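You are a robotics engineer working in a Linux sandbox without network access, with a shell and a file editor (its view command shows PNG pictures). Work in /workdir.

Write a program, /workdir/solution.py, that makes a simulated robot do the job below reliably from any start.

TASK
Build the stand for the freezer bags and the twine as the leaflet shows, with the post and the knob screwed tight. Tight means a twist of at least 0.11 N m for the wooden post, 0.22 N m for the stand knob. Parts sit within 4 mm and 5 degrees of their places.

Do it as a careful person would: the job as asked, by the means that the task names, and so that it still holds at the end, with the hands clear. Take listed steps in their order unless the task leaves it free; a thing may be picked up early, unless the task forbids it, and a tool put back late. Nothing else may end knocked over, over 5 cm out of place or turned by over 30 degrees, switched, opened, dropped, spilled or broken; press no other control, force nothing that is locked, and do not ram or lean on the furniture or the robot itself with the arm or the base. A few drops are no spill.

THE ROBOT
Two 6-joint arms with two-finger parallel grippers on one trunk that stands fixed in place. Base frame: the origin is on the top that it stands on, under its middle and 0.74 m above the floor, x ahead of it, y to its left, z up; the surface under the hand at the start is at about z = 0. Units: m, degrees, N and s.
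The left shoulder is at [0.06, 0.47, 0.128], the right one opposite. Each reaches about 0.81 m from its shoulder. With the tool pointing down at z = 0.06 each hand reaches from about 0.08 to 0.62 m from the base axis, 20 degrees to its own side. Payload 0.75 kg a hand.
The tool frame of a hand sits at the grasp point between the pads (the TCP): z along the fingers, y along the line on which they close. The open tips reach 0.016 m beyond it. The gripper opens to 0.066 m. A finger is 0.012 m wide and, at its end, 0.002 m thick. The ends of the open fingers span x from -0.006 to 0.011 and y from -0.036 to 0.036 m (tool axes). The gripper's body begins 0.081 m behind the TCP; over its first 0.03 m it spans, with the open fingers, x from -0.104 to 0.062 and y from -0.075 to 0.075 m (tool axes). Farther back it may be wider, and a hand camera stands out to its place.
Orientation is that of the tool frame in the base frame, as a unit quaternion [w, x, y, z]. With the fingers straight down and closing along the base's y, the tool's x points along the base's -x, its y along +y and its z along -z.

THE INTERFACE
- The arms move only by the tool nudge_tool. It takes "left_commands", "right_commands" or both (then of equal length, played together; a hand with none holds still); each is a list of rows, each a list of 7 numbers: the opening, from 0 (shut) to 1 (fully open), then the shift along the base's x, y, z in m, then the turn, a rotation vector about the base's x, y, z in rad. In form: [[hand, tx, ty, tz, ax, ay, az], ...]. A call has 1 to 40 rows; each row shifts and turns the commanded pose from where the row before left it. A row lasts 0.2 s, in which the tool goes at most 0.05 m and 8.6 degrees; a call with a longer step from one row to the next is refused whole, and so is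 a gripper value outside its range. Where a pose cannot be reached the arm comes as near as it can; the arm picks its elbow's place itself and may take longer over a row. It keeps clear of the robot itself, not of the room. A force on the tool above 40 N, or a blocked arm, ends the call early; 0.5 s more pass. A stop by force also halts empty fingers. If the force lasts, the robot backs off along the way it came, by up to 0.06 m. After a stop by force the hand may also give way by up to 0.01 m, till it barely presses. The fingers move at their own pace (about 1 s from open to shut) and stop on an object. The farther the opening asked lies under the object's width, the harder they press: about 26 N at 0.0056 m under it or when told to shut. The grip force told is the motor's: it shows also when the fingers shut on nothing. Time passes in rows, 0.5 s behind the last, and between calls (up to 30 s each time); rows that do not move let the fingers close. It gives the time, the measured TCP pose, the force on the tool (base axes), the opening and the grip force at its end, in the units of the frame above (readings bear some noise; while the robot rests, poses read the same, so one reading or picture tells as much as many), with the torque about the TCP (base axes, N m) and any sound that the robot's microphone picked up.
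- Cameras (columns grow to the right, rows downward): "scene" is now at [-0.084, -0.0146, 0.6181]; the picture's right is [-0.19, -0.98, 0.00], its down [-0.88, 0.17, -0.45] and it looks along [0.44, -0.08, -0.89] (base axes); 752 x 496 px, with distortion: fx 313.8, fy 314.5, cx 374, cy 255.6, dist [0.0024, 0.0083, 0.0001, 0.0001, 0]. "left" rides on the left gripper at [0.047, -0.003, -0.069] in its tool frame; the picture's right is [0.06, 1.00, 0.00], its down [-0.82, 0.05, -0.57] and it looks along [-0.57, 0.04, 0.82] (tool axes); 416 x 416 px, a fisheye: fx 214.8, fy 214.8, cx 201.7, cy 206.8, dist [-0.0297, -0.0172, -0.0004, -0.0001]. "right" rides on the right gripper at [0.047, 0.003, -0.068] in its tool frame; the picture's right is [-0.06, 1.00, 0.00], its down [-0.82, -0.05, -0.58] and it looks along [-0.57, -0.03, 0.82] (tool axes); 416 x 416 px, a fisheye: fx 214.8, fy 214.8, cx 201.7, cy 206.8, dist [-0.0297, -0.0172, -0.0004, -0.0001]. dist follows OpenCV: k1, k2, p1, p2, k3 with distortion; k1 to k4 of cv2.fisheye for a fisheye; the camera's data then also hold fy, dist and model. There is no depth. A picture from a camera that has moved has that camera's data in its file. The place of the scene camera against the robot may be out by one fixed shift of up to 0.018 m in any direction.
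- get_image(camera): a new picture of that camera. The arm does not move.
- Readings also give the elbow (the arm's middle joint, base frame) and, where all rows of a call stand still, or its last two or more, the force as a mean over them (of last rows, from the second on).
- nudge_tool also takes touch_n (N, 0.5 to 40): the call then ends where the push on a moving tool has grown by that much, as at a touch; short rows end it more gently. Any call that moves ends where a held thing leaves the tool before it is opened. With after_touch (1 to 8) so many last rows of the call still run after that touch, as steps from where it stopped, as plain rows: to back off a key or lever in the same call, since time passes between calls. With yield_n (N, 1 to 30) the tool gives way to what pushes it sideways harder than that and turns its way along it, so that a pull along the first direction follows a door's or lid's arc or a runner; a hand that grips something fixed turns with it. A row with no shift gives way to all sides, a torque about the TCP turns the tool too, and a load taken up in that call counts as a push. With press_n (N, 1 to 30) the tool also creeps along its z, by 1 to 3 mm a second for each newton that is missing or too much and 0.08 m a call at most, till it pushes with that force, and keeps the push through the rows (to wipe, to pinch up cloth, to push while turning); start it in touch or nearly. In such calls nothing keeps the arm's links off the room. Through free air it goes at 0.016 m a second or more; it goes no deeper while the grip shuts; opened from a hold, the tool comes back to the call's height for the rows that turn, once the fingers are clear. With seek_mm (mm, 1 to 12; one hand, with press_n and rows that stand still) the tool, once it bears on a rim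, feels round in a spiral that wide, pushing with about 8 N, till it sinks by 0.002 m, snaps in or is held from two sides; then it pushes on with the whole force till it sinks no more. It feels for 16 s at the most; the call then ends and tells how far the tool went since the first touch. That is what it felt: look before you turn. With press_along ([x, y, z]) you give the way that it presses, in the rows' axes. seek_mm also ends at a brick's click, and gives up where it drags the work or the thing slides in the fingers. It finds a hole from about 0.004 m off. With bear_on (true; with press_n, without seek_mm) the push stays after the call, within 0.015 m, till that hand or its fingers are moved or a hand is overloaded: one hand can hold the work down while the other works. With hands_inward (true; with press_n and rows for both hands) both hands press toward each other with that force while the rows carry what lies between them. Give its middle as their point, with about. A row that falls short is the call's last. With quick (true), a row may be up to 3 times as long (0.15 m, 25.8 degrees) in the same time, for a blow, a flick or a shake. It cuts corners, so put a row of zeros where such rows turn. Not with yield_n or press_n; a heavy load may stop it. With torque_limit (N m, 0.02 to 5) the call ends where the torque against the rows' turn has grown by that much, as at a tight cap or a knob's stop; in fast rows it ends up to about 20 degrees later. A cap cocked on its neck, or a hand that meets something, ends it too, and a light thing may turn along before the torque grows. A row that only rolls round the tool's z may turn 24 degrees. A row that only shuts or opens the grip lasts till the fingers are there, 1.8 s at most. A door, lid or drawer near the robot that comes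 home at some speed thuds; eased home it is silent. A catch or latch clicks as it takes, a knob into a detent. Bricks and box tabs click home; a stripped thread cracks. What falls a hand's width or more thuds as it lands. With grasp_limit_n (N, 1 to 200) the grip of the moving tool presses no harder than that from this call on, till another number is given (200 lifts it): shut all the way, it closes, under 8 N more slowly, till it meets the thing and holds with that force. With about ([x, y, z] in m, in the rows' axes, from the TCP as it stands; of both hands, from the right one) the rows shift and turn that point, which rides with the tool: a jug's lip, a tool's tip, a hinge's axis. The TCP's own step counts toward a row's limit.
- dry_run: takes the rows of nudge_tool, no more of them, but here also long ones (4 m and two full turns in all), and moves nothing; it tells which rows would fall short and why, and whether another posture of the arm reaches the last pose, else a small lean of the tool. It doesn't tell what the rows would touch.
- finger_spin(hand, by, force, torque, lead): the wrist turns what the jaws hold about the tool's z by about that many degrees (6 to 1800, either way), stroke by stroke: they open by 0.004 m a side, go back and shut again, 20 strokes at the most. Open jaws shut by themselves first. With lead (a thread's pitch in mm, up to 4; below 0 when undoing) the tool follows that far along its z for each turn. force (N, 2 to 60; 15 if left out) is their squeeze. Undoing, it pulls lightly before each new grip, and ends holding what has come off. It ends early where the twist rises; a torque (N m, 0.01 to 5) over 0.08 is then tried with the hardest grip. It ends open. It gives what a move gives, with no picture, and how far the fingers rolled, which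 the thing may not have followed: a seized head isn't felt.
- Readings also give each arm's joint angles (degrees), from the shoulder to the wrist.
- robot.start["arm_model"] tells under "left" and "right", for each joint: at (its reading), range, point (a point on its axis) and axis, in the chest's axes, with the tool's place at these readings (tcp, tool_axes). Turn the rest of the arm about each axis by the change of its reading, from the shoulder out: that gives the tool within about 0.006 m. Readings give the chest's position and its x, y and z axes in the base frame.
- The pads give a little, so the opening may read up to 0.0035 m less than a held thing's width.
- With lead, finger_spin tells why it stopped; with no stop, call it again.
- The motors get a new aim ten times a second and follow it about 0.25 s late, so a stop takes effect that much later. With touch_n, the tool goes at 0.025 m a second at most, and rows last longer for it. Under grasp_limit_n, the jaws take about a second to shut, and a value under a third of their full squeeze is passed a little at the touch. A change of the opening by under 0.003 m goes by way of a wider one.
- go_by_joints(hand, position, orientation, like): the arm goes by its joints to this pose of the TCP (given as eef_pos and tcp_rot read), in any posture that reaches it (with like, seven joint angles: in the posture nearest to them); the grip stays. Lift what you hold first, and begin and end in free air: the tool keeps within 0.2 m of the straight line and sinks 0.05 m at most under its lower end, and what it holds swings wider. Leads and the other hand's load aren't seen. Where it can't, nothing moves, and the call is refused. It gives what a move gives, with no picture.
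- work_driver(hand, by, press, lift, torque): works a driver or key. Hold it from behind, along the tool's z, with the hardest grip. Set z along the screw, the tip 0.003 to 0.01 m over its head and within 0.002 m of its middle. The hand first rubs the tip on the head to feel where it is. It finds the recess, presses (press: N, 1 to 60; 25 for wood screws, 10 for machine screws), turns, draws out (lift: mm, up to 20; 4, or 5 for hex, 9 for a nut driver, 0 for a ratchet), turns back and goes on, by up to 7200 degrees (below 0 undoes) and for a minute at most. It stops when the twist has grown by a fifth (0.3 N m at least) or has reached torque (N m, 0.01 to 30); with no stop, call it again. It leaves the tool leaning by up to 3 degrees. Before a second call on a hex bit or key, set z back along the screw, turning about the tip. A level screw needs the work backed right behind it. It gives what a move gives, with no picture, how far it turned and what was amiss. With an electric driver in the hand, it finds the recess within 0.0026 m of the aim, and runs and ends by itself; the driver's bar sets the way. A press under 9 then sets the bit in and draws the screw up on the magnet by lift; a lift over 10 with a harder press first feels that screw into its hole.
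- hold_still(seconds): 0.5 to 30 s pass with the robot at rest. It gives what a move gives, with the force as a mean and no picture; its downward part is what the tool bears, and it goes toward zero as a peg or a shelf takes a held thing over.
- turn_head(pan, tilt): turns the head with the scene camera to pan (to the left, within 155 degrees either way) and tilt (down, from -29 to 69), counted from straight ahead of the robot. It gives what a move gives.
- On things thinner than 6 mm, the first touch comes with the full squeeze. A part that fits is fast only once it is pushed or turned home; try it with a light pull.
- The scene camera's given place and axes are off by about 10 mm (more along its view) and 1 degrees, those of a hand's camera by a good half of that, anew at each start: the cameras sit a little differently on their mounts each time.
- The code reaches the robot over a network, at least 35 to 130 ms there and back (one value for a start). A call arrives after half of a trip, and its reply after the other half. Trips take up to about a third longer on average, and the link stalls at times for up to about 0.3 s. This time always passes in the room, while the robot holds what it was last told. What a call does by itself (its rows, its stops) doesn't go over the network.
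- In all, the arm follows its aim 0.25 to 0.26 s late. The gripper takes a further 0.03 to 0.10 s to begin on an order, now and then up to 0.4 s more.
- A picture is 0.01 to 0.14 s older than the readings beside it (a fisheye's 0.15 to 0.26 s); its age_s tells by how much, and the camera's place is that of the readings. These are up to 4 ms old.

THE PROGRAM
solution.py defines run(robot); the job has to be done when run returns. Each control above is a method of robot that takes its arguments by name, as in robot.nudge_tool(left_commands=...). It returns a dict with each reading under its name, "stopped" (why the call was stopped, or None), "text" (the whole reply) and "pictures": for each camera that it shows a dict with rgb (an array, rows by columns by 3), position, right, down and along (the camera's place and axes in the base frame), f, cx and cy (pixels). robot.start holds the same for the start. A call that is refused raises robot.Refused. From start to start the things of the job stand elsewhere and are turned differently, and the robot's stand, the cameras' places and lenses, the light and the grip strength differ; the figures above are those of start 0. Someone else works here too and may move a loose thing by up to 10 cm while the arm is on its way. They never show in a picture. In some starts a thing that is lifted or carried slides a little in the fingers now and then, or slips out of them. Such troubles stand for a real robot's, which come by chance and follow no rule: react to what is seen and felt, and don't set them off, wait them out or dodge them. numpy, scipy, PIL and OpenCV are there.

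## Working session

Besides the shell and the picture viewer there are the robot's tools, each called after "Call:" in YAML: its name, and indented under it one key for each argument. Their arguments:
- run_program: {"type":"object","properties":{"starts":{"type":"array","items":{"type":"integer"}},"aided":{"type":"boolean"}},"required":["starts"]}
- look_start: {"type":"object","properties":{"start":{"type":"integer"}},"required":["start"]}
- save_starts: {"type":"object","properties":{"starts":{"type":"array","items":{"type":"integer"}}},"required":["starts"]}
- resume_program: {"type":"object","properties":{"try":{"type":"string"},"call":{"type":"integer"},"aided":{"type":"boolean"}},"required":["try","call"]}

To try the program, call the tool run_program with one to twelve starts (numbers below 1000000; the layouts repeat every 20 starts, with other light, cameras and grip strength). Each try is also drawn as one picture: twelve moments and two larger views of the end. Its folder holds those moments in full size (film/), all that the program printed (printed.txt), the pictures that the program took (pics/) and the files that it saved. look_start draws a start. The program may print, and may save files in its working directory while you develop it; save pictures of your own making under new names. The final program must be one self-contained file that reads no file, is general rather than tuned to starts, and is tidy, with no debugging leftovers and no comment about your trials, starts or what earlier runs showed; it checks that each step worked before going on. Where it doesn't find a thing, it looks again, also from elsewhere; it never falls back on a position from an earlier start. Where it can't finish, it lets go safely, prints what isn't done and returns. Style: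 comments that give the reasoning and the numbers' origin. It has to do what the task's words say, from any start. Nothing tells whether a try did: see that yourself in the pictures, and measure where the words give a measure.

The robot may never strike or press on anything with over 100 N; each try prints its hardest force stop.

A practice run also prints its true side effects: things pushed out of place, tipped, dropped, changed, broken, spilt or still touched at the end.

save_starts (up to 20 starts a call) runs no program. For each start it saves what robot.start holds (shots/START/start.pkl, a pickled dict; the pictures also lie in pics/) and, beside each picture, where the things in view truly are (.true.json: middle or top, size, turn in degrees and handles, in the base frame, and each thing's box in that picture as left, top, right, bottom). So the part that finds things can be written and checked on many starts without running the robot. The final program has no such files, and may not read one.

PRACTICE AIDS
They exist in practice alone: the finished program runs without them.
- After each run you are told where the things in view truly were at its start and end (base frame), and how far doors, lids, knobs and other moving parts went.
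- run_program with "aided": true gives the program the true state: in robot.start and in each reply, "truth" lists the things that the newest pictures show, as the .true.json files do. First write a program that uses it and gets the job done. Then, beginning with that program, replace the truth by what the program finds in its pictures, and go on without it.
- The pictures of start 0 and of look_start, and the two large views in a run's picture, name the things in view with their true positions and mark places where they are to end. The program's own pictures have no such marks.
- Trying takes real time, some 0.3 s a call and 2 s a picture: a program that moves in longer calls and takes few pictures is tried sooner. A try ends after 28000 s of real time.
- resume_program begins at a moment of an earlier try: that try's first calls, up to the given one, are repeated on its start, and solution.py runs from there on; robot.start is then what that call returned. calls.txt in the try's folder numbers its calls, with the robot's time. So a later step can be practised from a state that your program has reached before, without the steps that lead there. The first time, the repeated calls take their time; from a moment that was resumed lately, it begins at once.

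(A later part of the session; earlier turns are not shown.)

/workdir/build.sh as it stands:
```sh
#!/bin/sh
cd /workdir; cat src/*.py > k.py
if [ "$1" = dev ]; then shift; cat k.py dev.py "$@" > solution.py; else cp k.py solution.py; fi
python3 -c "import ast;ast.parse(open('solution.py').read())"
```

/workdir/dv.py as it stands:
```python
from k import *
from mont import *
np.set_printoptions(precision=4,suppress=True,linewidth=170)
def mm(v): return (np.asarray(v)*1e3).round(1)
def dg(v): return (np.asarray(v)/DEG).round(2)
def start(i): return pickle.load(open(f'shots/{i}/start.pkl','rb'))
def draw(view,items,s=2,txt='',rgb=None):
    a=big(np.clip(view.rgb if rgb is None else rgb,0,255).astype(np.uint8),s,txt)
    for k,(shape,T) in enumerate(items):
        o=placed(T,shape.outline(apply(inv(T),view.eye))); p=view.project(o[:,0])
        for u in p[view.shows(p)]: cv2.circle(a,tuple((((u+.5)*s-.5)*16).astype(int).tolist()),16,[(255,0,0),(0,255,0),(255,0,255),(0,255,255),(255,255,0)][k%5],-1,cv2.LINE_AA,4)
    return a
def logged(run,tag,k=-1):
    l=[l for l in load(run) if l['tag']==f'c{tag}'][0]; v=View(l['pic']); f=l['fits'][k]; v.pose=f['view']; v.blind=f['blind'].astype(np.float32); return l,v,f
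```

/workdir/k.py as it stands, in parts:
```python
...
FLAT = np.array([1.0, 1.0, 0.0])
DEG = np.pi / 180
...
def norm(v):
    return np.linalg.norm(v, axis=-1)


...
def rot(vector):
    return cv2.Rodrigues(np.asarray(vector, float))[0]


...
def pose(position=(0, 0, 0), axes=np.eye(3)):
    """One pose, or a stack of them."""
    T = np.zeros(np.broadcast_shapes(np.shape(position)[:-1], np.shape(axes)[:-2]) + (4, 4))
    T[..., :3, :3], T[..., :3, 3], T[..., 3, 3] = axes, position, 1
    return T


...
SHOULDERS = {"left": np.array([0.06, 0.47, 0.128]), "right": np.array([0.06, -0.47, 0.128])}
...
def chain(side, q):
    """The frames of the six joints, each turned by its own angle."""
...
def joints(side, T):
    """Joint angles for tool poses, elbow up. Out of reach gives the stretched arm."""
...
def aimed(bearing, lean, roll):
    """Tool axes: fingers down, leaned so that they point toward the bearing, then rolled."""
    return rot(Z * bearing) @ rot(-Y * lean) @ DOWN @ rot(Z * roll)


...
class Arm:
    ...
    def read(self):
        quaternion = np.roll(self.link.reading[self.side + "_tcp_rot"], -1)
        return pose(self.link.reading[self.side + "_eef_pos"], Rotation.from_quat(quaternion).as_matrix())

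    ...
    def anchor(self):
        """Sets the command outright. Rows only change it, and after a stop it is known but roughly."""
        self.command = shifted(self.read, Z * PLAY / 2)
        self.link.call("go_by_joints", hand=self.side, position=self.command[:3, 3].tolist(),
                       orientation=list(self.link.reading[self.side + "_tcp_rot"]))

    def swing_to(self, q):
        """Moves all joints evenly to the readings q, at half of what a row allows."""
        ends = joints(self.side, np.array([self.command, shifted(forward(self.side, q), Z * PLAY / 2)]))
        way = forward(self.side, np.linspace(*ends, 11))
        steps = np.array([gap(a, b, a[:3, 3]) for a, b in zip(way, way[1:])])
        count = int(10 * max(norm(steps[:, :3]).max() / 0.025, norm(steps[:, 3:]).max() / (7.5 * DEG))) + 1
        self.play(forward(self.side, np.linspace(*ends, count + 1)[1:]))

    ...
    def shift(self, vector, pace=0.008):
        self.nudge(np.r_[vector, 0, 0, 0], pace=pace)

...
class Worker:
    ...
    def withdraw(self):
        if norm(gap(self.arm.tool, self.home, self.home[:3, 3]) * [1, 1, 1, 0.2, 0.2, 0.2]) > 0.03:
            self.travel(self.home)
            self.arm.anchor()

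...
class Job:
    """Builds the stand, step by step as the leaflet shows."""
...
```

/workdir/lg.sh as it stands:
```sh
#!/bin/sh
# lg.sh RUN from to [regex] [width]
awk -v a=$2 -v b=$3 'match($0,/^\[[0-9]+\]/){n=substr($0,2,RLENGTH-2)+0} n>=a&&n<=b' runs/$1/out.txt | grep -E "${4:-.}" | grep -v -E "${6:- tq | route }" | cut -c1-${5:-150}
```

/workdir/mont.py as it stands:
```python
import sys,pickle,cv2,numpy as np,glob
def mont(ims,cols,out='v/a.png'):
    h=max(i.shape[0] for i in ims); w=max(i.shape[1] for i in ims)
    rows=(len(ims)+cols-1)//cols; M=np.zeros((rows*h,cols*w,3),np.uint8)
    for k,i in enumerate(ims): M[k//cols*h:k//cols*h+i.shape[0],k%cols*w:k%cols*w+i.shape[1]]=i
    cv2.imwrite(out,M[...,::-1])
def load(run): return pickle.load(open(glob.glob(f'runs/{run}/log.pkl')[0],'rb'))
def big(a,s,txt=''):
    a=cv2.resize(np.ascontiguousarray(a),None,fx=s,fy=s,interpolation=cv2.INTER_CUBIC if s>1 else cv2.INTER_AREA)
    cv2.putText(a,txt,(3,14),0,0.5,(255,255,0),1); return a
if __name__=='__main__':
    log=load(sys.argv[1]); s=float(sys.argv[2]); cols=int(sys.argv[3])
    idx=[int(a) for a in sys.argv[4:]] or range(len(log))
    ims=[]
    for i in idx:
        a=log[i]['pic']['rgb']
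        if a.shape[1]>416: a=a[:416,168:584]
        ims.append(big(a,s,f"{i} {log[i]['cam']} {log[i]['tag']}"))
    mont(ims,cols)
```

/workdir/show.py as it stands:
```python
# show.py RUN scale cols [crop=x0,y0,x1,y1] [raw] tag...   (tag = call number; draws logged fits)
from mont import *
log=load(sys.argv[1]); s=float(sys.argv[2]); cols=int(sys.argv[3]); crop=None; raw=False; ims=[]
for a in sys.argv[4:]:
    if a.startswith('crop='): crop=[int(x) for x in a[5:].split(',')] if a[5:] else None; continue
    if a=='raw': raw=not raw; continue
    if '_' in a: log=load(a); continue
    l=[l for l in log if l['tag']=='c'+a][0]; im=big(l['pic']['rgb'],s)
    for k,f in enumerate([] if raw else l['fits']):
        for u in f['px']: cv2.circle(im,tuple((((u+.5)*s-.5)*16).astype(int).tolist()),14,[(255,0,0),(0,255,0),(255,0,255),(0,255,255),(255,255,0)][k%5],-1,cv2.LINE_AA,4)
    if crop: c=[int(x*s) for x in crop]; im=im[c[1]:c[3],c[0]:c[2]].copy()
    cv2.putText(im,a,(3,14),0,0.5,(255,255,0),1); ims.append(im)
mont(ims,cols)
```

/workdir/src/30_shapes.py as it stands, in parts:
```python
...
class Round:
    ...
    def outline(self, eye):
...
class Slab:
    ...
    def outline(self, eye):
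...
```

View /workdir/v/a.png

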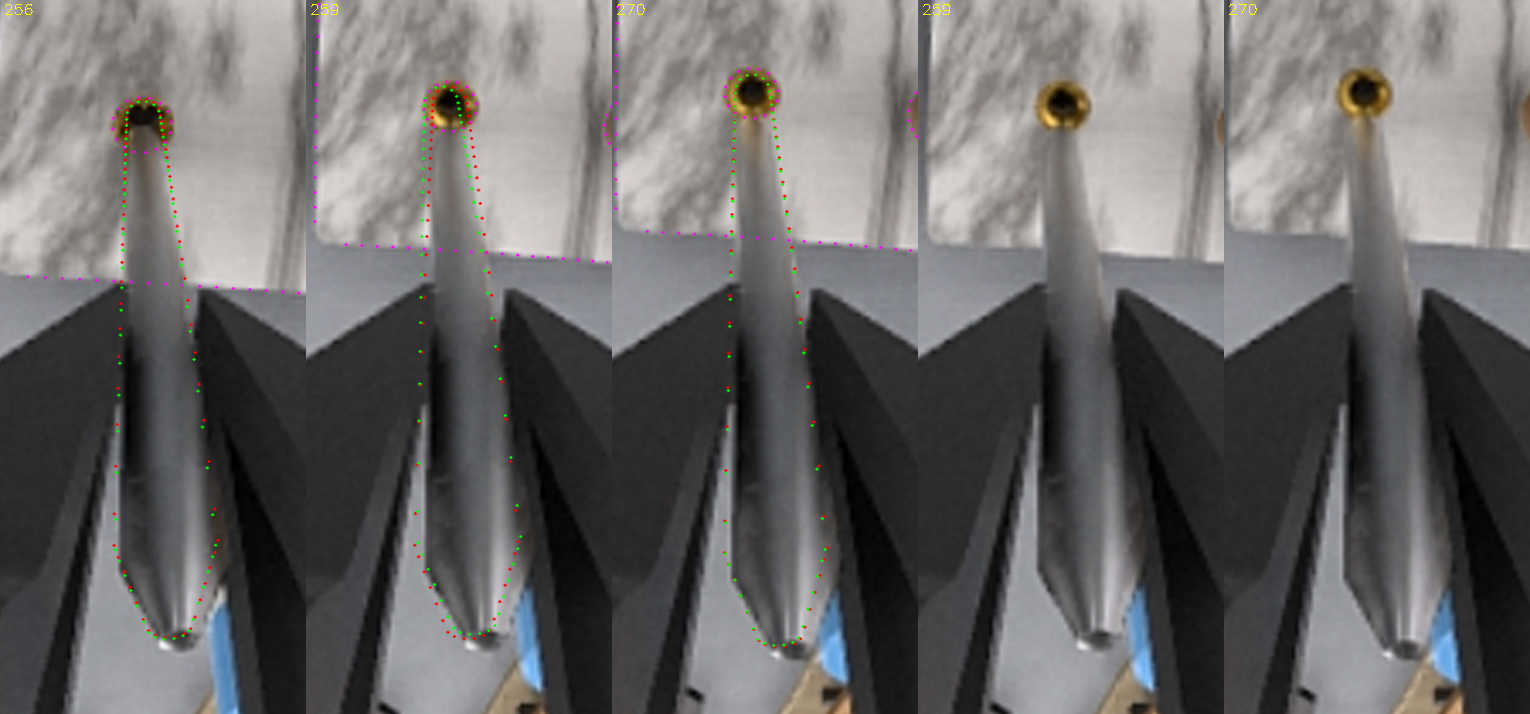

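```bash
cd /workdir && cat > t13.py <<'EOF'
from dv import *
import matplotlib; matplotlib.use('Agg'); import matplotlib.pyplot as plt
EOF
python3 t13.py 2>&1 | tail -1; cat > t13.py <<'EOF'
from dv import *
for run in sys.argv[1:2]:
    L=pickle.load(open(f'runs/{run}/lags.pkl','rb')); last=0
    for l in L:
        if not int(sys.argv[2])<=l['n']<=int(sys.argv[3]): continue
        if l['n']>last+1: print('--',l['side'],l['load'],dg(l['q']).round())
        else: pass
        print(l['n'],f"{l['sink']*1e3:.0f}/{l['sunk']*1e3:.1f} sag {l['sag']*1e3:.1f}",'lag',' '.join(f'{x:.1f}' for x in (l['cmd']-l['q'])/DEG),'dq',' '.join(f'{x:.1f}' for x in (l['q']-lq)/DEG) if l['n']==last+1 else '','F',l['F'][2]); last=l['n']; lq=l['q']
EOF
python3 t13.py 024_start0 226 266
```

```text
ModuleNotFoundError: No module named 'matplotlib'
-- left None [-40.   4.  90.  -2.  85.   4.]
228 12/8.2 sag 2.6 lag -0.2 -0.4 0.1 0.1 -0.3 -0.0 dq  F 2.6
229 12/12.9 sag 3.5 lag -0.1 -0.3 -0.3 -0.1 0.2 -0.1 dq -0.2 -0.0 2.5 -0.0 -2.5 -0.1 F 1.7
230 10/7.6 sag 1.1 lag -0.1 -0.1 -0.1 0.0 -0.0 -0.1 dq 0.0 0.1 1.4 -0.3 -1.3 -0.0 F 2.6
231 7/8.0 sag 1.7 lag -0.1 -0.2 -0.0 -0.0 -0.3 -0.2 dq -0.0 0.5 0.9 0.1 -0.9 -0.0 F 1.9
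232 5/4.7 sag 1.7 lag -0.1 -0.3 -0.0 0.1 -0.3 -0.3 dq 0.0 0.1 0.7 -0.1 -1.0 0.1 F 2.5
233 3/3.9 sag 2.5 lag -0.1 -0.3 -0.1 0.1 -0.2 -0.0 dq 0.0 0.1 0.6 -0.0 -0.7 -0.5 F 1.9
234 3/2.4 sag 1.9 lag -0.2 -0.1 -0.2 0.1 -0.2 0.2 dq -0.0 -0.0 0.5 0.0 -0.6 -0.0 F 1.6
235 3/2.6 sag 1.5 lag -0.1 -0.2 0.0 -0.0 -0.3 0.2 dq -0.0 0.3 0.2 0.2 -0.3 0.1 F 2.5
-- left None [-40.   5.  97.  -2.  77.   5.]
238 3/2.1 sag 0.8 lag 0.0 -0.1 -0.0 0.1 -0.3 -0.2 dq  F 2.1
239 3/3.0 sag 0.8 lag 0.2 0.0 -0.2 -0.1 -0.1 -0.2 dq 0.0 0.1 0.5 0.0 -0.7 -0.1 F 2.1
240 3/3.7 sag 1.5 lag 0.3 -0.2 -0.1 -0.2 -0.3 -0.1 dq 0.1 0.4 0.2 0.0 -0.2 -0.1 F 2.6
-- left rod [-80.  28.  59.  -2.  92.   7.]
250 11/6.7 sag 3.7 lag -0.3 -0.4 -0.0 0.2 -0.4 -0.2 dq  F 1.3
251 9/9.6 sag 4.3 lag -0.3 -0.5 -0.0 0.1 -0.0 -0.2 dq -0.2 -0.2 2.2 0.2 -1.9 -0.3 F 8.3
252 6/0.0 sag -1.6 lag -0.2 -0.3 0.8 -0.0 -0.5 -0.1 dq -0.0 -0.3 0.5 0.0 -0.4 -0.1 F 11.7
253 6/1.8 sag -5.7 lag -0.2 0.4 0.5 -0.1 -0.3 0.0 dq -0.0 -0.6 1.3 0.0 -0.7 -0.0 F 14.8
-- left rod [-80.  28.  60.  -3.  93.   7.]
261 12/18.0 sag 13.3 lag 0.1 -1.7 0.3 -0.1 -0.6 0.4 dq  F 1.1
262 8/7.1 sag 12.8 lag -0.0 -1.8 0.5 0.0 -0.6 0.3 dq 0.0 -0.7 2.5 -0.0 -2.5 0.1 F 4.4
263 5/0.1 sag 7.7 lag -0.1 -1.3 0.7 0.1 -0.8 0.2 dq 0.0 -0.7 1.1 -0.0 -1.0 0.1 F 7.8
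264 5/0.1 sag 2.6 lag -0.2 -0.6 0.5 0.2 -0.4 0.1 dq -0.0 -0.4 0.7 0.1 -1.0 -0.2 F 10.9
```

```bash
cd /workdir && cat > t14.py <<'EOF'
from dv import *
for f in sorted(glob.glob('runs/024_*/lags.pkl')):
    L=pickle.load(open(f,'rb')); last=0; d=[]; F=[]
    for l in L:
        if l['load']: continue
        if l['n']>last+1: m=l['F'][2]
        m=min(m,l['F'][2]); d.append(l['F'][2]-m); F.append(l['F'][2]); last=l['n']
    print(f[5:15],len(d),'rise',np.percentile(d,[50,90,99,100]).round(1),'F',np.percentile(F,[0,10,50,90,100]).round(1))
EOF
python3 t14.py; cat > exp.py <<'EOF'
def _run(robot):
    J=Job(robot); D=[]
    for w in J.workers:
        a=w.arm; a.anchor(); a.shift(Z*max(0.26-a.read[2,3],0),0.02); w.withdraw()
    for w in J.workers:
        a=w.arm; sg=1 if a.side=='left' else -1; b=-sg*60*DEG
        for r,z,lean in ((.25,.26,0),(.35,.24,0),(.45,.24,0),(.56,.24,.55),(.4,.24,.55)):
            T=pose(SHOULDERS[a.side]*FLAT+rot(Z*b)@[r,0,z],aimed(b,lean,0)); a.swing_to(joints(a.side,T))
            for v in (Z,-Z,-rot(Z*b)[:,0],rot(Z*b)[:,0]):
                for k in range(6):
                    q=a.angles; a.shift(v*.005+(.002*rot(Z*b)[:,1]*v[2])); D.append(dict(side=a.side,q=a.angles,dq=a.angles-q,lead=joints(a.side,a.command)-a.angles,F=a.link.reading[a.side+'_force']))
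        w.withdraw()
    pickle.dump(D,open('D.pkl','wb'))
EOF
./build.sh dev exp.py
```

```text
024_start0 69 rise [0.1 1.6 2.3 2.3] F [-2.9  0.6  1.9  2.7  3.1]
024_start1 63 rise [0.2 2.  3.  3.3] F [-0.7  1.2  1.9  2.7  3.2]
024_start2 63 rise [0.1 2.1 2.9 3.4] F [-1.6  0.5  1.8  2.9  3.2]
024_start3 72 rise [0.4 1.4 3.7 4.6] F [-1.2  1.2  2.   2.7  3.5]
024_start6 71 rise [0.1 1.2 2.  2. ] F [-0.4  1.   1.9  2.6  3.7]
024_start7 99 rise [0.2 1.3 2.2 2.7] F [-0.5  1.1  2.1  2.9  3.4]
```

Call:
run_program:
  starts: [0,2,7]
  aided: true

```text
start 0: the program ran to its end; ended at 221 s after 262 calls; force stops 0; side effects: none; picture: runs/025_start0/film.png
truly, at the start (base frame, m): marble base middle [0.208, -0.012, 0.02], turned -177.0 degrees; pointed rod middle [0.341, 0.272, 0.093], turned -80.0 degrees; pointed rod middle [0.351, 0.219, 0.093], turned -80.0 degrees; freezer bag roll middle [0.209, -0.163, 0.065], turned -21.0 degrees; twine spool middle [0.383, -0.13, 0.05], turned -17.0 degrees; wooden yoke middle [0.273, -0.363, 0.021], turned -96.0 degrees; wooden post middle [0.362, 0.16, 0.085], turned 100.0 degrees; stand knob middle [0.438, -0.03, 0.012], turned 102.0 degrees; post tray middle [0.312, 0.208, 0.017], turned -80.0 degrees; bag stand leaflet middle [0.591, -0.084, 0.133], turned -91.0 degrees; refill tray middle [0.322, -0.368, 0.01], turned -96.0 degrees
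truly, at the end (base frame, m): marble base middle [0.208, -0.012, 0.02], turned -177.0 degrees; pointed rod middle [0.341, 0.272, 0.093], turned -80.0 degrees; pointed rod middle [0.351, 0.219, 0.093], turned -80.0 degrees; freezer bag roll middle [0.209, -0.163, 0.065], turned -21.0 degrees; twine spool middle [0.383, -0.13, 0.05], turned -17.0 degrees; wooden yoke middle [0.273, -0.363, 0.021], turned -96.0 degrees; wooden post middle [0.362, 0.16, 0.085], turned 100.0 degrees; stand knob middle [0.438, -0.03, 0.012], turned 102.0 degrees; refill tray middle [0.322, -0.368, 0.01], turned -96.0 degrees; post tray middle [0.312, 0.208, 0.017], turned -80.0 degrees

start 2: the program ran to its end; ended at 225 s after 262 calls; force stops 0; side effects: none; picture: runs/025_start2/film.png
truly, at the start (base frame, m): marble base middle [0.189, -0.057, 0.02], turned 39.0 degrees; pointed rod middle [0.461, 0.344, 0.093], turned -99.0 degrees; pointed rod middle [0.453, 0.29, 0.093], turned -99.0 degrees; freezer bag roll middle [0.509, -0.337, 0.065], turned -100.0 degrees; twine spool middle [0.457, -0.165, 0.05], turned -24.0 degrees; wooden yoke middle [0.305, -0.295, 0.021], turned -90.0 degrees; wooden post middle [0.443, 0.231, 0.085], turned 81.0 degrees; stand knob middle [0.477, 0.087, 0.012], turned -170.0 degrees; refill tray middle [0.355, -0.295, 0.01], turned -90.0 degrees; post tray middle [0.413, 0.293, 0.017], turned -99.0 degrees; bag stand leaflet middle [0.644, 0.006, 0.133], turned -88.0 degrees
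truly, at the end (base frame, m): marble base middle [0.189, -0.057, 0.02], turned 39.0 degrees; pointed rod middle [0.461, 0.344, 0.093], turned -99.0 degrees; pointed rod middle [0.453, 0.29, 0.093], turned -99.0 degrees; freezer bag roll middle [0.509, -0.337, 0.065], turned -100.0 degrees; twine spool middle [0.457, -0.165, 0.05], turned -24.0 degrees; wooden yoke middle [0.305, -0.295, 0.021], turned -90.0 degrees; wooden post middle [0.443, 0.231, 0.085], turned 81.0 degrees; stand knob middle [0.477, 0.087, 0.012], turned -170.0 degrees; refill tray middle [0.355, -0.295, 0.01], turned -90.0 degrees; post tray middle [0.413, 0.293, 0.017], turned -99.0 degrees; blue dish cloth middle [0.29, -0.748, 0.019], its own corners [[0.385, -0.808, 0.004], [0.338, -0.716, 0.002], [0.253, -0.657, 0.001], [0.249, -0.858, 0.002]], 26% lying open

start 7: the program ran to its end; ended at 220 s after 262 calls; force stops 0; side effects: none; picture: runs/025_start7/film.png
truly, at the start (base frame, m): marble base middle [0.277, 0.049, 0.02], turned -174.0 degrees; pointed rod middle [0.295, 0.313, 0.093], turned -90.0 degrees; pointed rod middle [0.295, 0.259, 0.093], turned -90.0 degrees; freezer bag roll middle [0.234, -0.074, 0.065], turned 22.0 degrees; twine spool middle [0.392, -0.375, 0.05], turned 43.0 degrees; wooden yoke middle [0.198, -0.273, 0.021], turned -91.0 degrees; wooden post middle [0.295, 0.199, 0.085], turned 90.0 degrees; stand knob middle [0.389, 0.364, 0.012], turned -20.0 degrees; post tray middle [0.255, 0.255, 0.017], turned -90.0 degrees; bag stand leaflet middle [0.531, -0.101, 0.133], turned -89.0 degrees; refill tray middle [0.248, -0.273, 0.01], turned -91.0 degrees
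truly, at the end (base frame, m): marble base middle [0.277, 0.049, 0.02], turned -174.0 degrees; pointed rod middle [0.295, 0.313, 0.093], turned -90.0 degrees; pointed rod middle [0.295, 0.259, 0.093], turned -90.0 degrees; freezer bag roll middle [0.234, -0.074, 0.065], turned 22.0 degrees; twine spool middle [0.392, -0.375, 0.05], turned 43.0 degrees; wooden yoke middle [0.198, -0.273, 0.021], turned -91.0 degrees; wooden post middle [0.295, 0.199, 0.085], turned 90.0 degrees; stand knob middle [0.389, 0.364, 0.012], turned -20.0 degrees; post tray middle [0.255, 0.255, 0.017], turned -90.0 degrees; refill tray middle [0.248, -0.273, 0.01], turned -91.0 degrees; blue dish cloth middle [0.19, -0.748, 0.019], its own corners [[0.285, -0.809, 0.004], [0.238, -0.716, 0.002], [0.153, -0.657, 0.001], [0.149, -0.858, 0.002]], 26% lying open; bag stand leaflet middle [0.531, -0.101, 0.133], turned -89.0 degrees
```

```bash
cd /workdir && cat > t15.py <<'EOF'
from dv import *
for f in sorted(glob.glob('runs/025_*/D.pkl')):
  for side in SHOULDERS:
    D=[d for d in pickle.load(open(f,'rb')) if d['side']==side]
    q=np.array([d['q'] for d in D]); dq=np.array([d['dq'] for d in D])/DEG; L=np.array([d['lead'] for d in D])/DEG
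    fr=np.array(chain(side,q)); c=fr[5][:,:3,3]-.1*fr[5][:,:3,2]; s=f[9:16]+side[0]
    for j in (0,1,2,4):
        arm=norm((c-fr[j][:,:3,3])[:,:2])
        for sg in (-1,1):
            m=dq[:,j]*sg>.25
            if m.sum()<3: continue
            if j in(1,2) and sg<0:
                k=(L[m,j]@arm[m])/(arm[m]@arm[m]); s+=f' | j{j}- {k:.2f}*r ±{np.std(L[m,j]-k*arm[m]):.2f}'
            elif j==4 and sg<0: s+=f' | j4- {L[m&(arm<.02),j].mean():.2f} {L[m&(arm>.02),j].mean():.2f}'
            else: s+=f' j{j}{"-+"[sg>0]} {L[m,j].mean():.2f}±{L[m,j].std():.2f}'
    print(s)
for d in D[48:72]: print(dg(d['dq'])[[1,2,4]],dg(d['lead'])[[1,2,4]],d['F'])
EOF
python3 t15.py
```

```text
start0/l j0- -0.20±0.08 j0+ 0.13±0.09 | j1- -3.87*r ±0.18 j1+ -0.04±0.12 | j2- -3.55*r ±0.20 j2+ -0.12±0.19 | j4- -0.18 -0.20 j4+ 0.30±0.13
start0/r j0- -0.16±0.13 j0+ 0.14±0.12 | j1- -3.99*r ±0.10 j1+ -0.21±0.12 | j2- -2.94*r ±0.18 j2+ 0.06±0.12 | j4- -0.30 -0.50 j4+ 0.09±0.17
start2/l j0- -0.14±0.16 j0+ 0.28±0.11 | j1- -3.88*r ±0.13 j1+ -0.12±0.17 | j2- -3.26*r ±0.30 j2+ 0.01±0.20 | j4- -0.13 -0.40 j4+ 0.22±0.24
start2/r j0- -0.11±0.13 j0+ 0.16±0.11 | j1- -4.04*r ±0.22 j1+ -0.19±0.15 | j2- -2.89*r ±0.27 j2+ 0.01±0.23 | j4- -0.30 -0.45 j4+ 0.06±0.23
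start7/l j0- -0.13±0.13 j0+ 0.12±0.09 | j1- -3.56*r ±0.12 j1+ -0.10±0.11 | j2- -3.29*r ±0.18 j2+ -0.23±0.19 | j4- -0.18 -0.15 j4+ 0.27±0.11
start7/r j0- -0.18±0.11 j0+ 0.13±0.09 | j1- -3.67*r ±0.12 j1+ -0.05±0.15 | j2- -3.33*r ±0.20 j2+ -0.11±0.18 | j4- -0.07 -0.24 j4+ 0.32±0.18
[ 0.54 -1.87  1.23] [-0.06 -1.02  0.35] [-3.5, -6.3, -3.7]
[ 0.22 -1.14  0.92] [-0.02 -1.26  0.56] [-3.3, -6.0, -3.2]
[ 0.31 -1.49  1.18] [-0.02 -1.22  0.52] [-2.9, -6.3, -4.2]
[ 0.32 -1.36  1.04] [-0.01 -1.37  0.65] [-2.9, -6.1, -2.5]
[ 0.31 -1.47  1.16] [ 0.06 -1.48  0.7 ] [-3.7, -6.4, -4.8]
[ 0.45 -1.76  1.3 ] [ 0.03 -1.39  0.63] [-4.3, -6.4, -4.5]
[ 0.04  0.99 -0.93] [-0.43 -0.72  0.32] [1.7, 3.0, 2.7]
[-0.05  1.51 -1.06] [-0.77 -0.65  0.18] [2.3, 4.4, 5.0]
[ 0.03  1.22 -0.99] [-1.13 -0.36 -0.01] [3.0, 5.5, 3.6]
[ 0.01  0.9  -0.91] [-1.45  0.2  -0.24] [3.3, 5.1, 2.6]
[-0.01  1.52 -1.1 ] [-1.71  0.06 -0.26] [4.2, 6.7, 3.0]
[-0.08  1.42 -1.28] [-1.86 -0.02 -0.08] [4.4, 7.9, 2.7]
[-1.29  1.81 -0.52] [-1.78 -0.01 -0.17] [4.2, 7.8, 3.7]
[-1.21  1.65 -0.44] [-1.74  0.09 -0.32] [3.9, 7.1, 3.0]
[-1.02  1.5  -0.53] [-1.86  0.29 -0.33] [4.0, 5.9, 3.3]
[-1.33  2.02 -0.68] [-1.66 -0.09 -0.16] [3.8, 6.8, 2.3]
[-1.11  1.42 -0.42] [-1.66  0.08 -0.23] [3.4, 6.9, 3.1]
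[-1.24  1.87 -0.63] [-1.51 -0.24 -0.06] [2.8, 6.3, 2.9]
[-0.04 -0.49 -0.04] [-0.38 -1.3   0.44] [-2.4, -3.8, -3.1]
[ 0.76 -1.71  0.64] [-0.02 -1.18  0.28] [-3.5, -5.0, -3.4]
[ 1.27 -1.74  0.47] [-0.17 -1.09  0.33] [-3.0, -5.7, -2.9]
[ 1.09 -1.6   0.35] [-0.11 -1.18  0.53] [-3.6, -6.1, -3.9]
[ 1.29 -2.07  0.93] [-0.23 -0.87  0.18] [-3.5, -5.7, -3.6]
[ 1.18 -1.77  0.59] [-0.21 -0.92  0.21] [-3.6, -6.1, -3.4]
```

```bash
cd /workdir
./lg.sh 024_start7 440 621 'spot|load|FAIL|insp|sight' 135; python3 show.py 024_start7 1 3 530 599 620
```

```text
[443]  load 0.65:32/0.66:33 w 0.009 slid (-0.4 0.1 -0.2) <0.3 -0.1 -0.0> err(1.5 4.4 -0.5) tilt1 z0.027
[446]  load 0.77:39/0.75:38 w 0.009 slid (-0.3 0.0 -0.2) <-0.3 -0.1 0.0> err(1.8 4.9 -0.1) tilt1 z0.046
[446]  sight left True 0.88:159 moved (0.0 0.1) err(3.5 3.4 0.0) tilt0 z0.0 trim (-0.0 -0.1 -0.3) <-0.2 -0.2 -0.0>
[457]  load 0.61:31/0.62:31 w 0.009 slid (-0.1 0.2 -0.0) <-0.4 -0.2 0.0> err(3.2 4.0 -0.5) tilt0 z0.008
[461]  sight left True 0.90:168 moved (0.1 0.1) err(3.6 3.5 0.0) tilt0 z0.0 trim (-0.0 -0.2 0.3) <-0.2 -0.1 -0.1>
[461]  spot rod 0.74:45 moved (-1.5 0.6 -0.1) <-0.6 0.1> err(1.7 4.6 0.4) tilt0 z0.006
[461]  inspect rod (-2.6 1.2 0.9)
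[465]  sight head True 0.92:145 moved (0.2 -0.0) err(3.8 3.5 0.0) tilt0 z0.0 trim (-0.0 0.1 -0.1) <0.0 -0.0 0.0>
[470]  spot bag roll 0.78:83 moved (3.0 -3.4 1.1) <-0.2 0.5> err(4.9 2.5 1.1) tilt0 z0.0
[483]  spot bag roll 0.88:87 moved (-0.1 0.9 -0.1) <0.1 -0.1> err(4.8 3.3 1.0) tilt0 z0.0
[492]  load 0.86:68/0.84:67 w 0.0468 slid (-0.1 0.3 -0.1) <0.0 -0.2 -0.0> err(4.7 4.1 0.7) tilt1 z0.03
[497]  load 0.77:61/0.78:62 w 0.0468 slid (-0.1 0.3 0.0) <0.0 0.0 -0.0> err(2.3 4.8 0.7) tilt1 z0.2
[497]  sight left True 0.89:133 moved (0.2 0.3) err(4.0 3.8 0.0) tilt0 z0.0 trim (-0.3 -0.6 0.2) <-0.1 -0.1 0.0>
[518]  load 0.73:58/0.75:59 w 0.0468 slid (0.1 -0.1 0.8) <-0.2 -1.0 0.1> err(3.8 2.4 -0.5) tilt0 z0.026
[522]  sight left True 0.93:98 moved (-0.0 -0.2) err(4.0 3.6 0.0) tilt0 z0.0 trim (-0.2 0.2 -0.6) <0.0 0.0 0.1>
[522]  spot bag roll 0.85:82 moved (-0.2 1.6 2.5) <-0.2 -0.1> err(3.5 3.8 2.1) tilt0 z0.026
[522]  inspect bag roll (-0.1 2.0 2.1)
[527]  sight head True 0.91:139 moved (0.0 0.0) err(4.0 3.6 0.0) tilt0 z0.0 trim (0.0 -0.0 -0.1) <0.0 -0.0 -0.0>
[530]   FAILED spot 0.91:139/0.19:16
[534]  sight head True 0.92:140 moved (0.1 -0.0) err(4.1 3.6 0.0) tilt0 z0.0 trim (-0.0 0.0 -0.1) <0.0 -0.0 -0.0>
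[537]  spot twine spool 0.57:50 moved (3.9 -13.6 1.2) <-0.6 -0.3> err(3.6 2.1 1.2) tilt0 z0.0
[549]  spot twine spool 0.78:66 moved (0.5 -2.2 0.1) <-0.3 -0.6> err(4.1 -0.1 1.3) tilt0 z0.0
[557]  load 0.68:46/0.73:50 w 0.0499 slid (0.0 0.1 0.6) <-0.8 0.3 0.5> err(4.8 0.1 0.5) tilt1 z0.043
[561]  load 0.68:48/0.68:46 w 0.0496 slid (1.2 0.9 1.4) <0.4 -2.5 -0.2> err(1.4 0.1 0.5) tilt3 z0.193
[561]  sight right True 0.80:85 moved (-0.2 -0.6) err(3.9 3.0 0.0) tilt0 z0.0 trim (-0.5 -0.2 -0.1) <-0.1 0.2 -0.0>
[586]  load 0.69:48/0.72:50 w 0.0496 slid (0.5 -0.0 -0.2) <0.2 -0.9 -0.1> err(3.6 -0.2 1.3) tilt1 z0.026
[590]  sight right True 0.78:44 moved (-0.3 -0.7) err(3.6 2.3 0.0) tilt0 z0.0 trim (0.0 0.1 0.7) <-0.0 0.0 -0.0>
[590]  spot twine spool 0.79:64 moved (-0.0 0.8 0.9) <-0.4 -0.6> err(3.2 0.9 2.2) tilt0 z0.026
[590]  inspect twine spool (0.5 0.8 2.2)
[595]  sight head True 0.95:126 moved (-0.3 -0.0) err(3.3 2.3 0.0) tilt0 z0.0 trim (-0.1 -0.3 -0.2) <0.4 0.0 -0.0>
[599]  spot yoke 0.88:100 moved (-2.7 -7.7 -0.5) <0.2 0.1> err(3.2 1.9 -0.5) tilt0 z0.016
[609]  spot yoke 0.90:103 moved (0.1 -0.1 0.3) <0.3 0.2> err(3.3 1.8 -0.3) tilt0 z0.016
[616]  load 0.82:84/0.83:85 w 0.035 slid (0.5 -0.5 -1.0) <-0.1 -0.6 0.0> err(2.3 1.8 -0.5) tilt1 z0.059
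[620]  load 0.82:84/0.83:84 w 0.035 slid (-0.4 -0.0 -0.5) <-0.3 0.3 -0.2> err(3.0 2.5 0.2) tilt1 z0.201
[620]  sight right False 0.29:14 moved (0.0 0.0) err(3.3 2.3 0.0) tilt0 z0.0 trim (0.0 0.0 0.0) <0.0 0.0 0.0>
```

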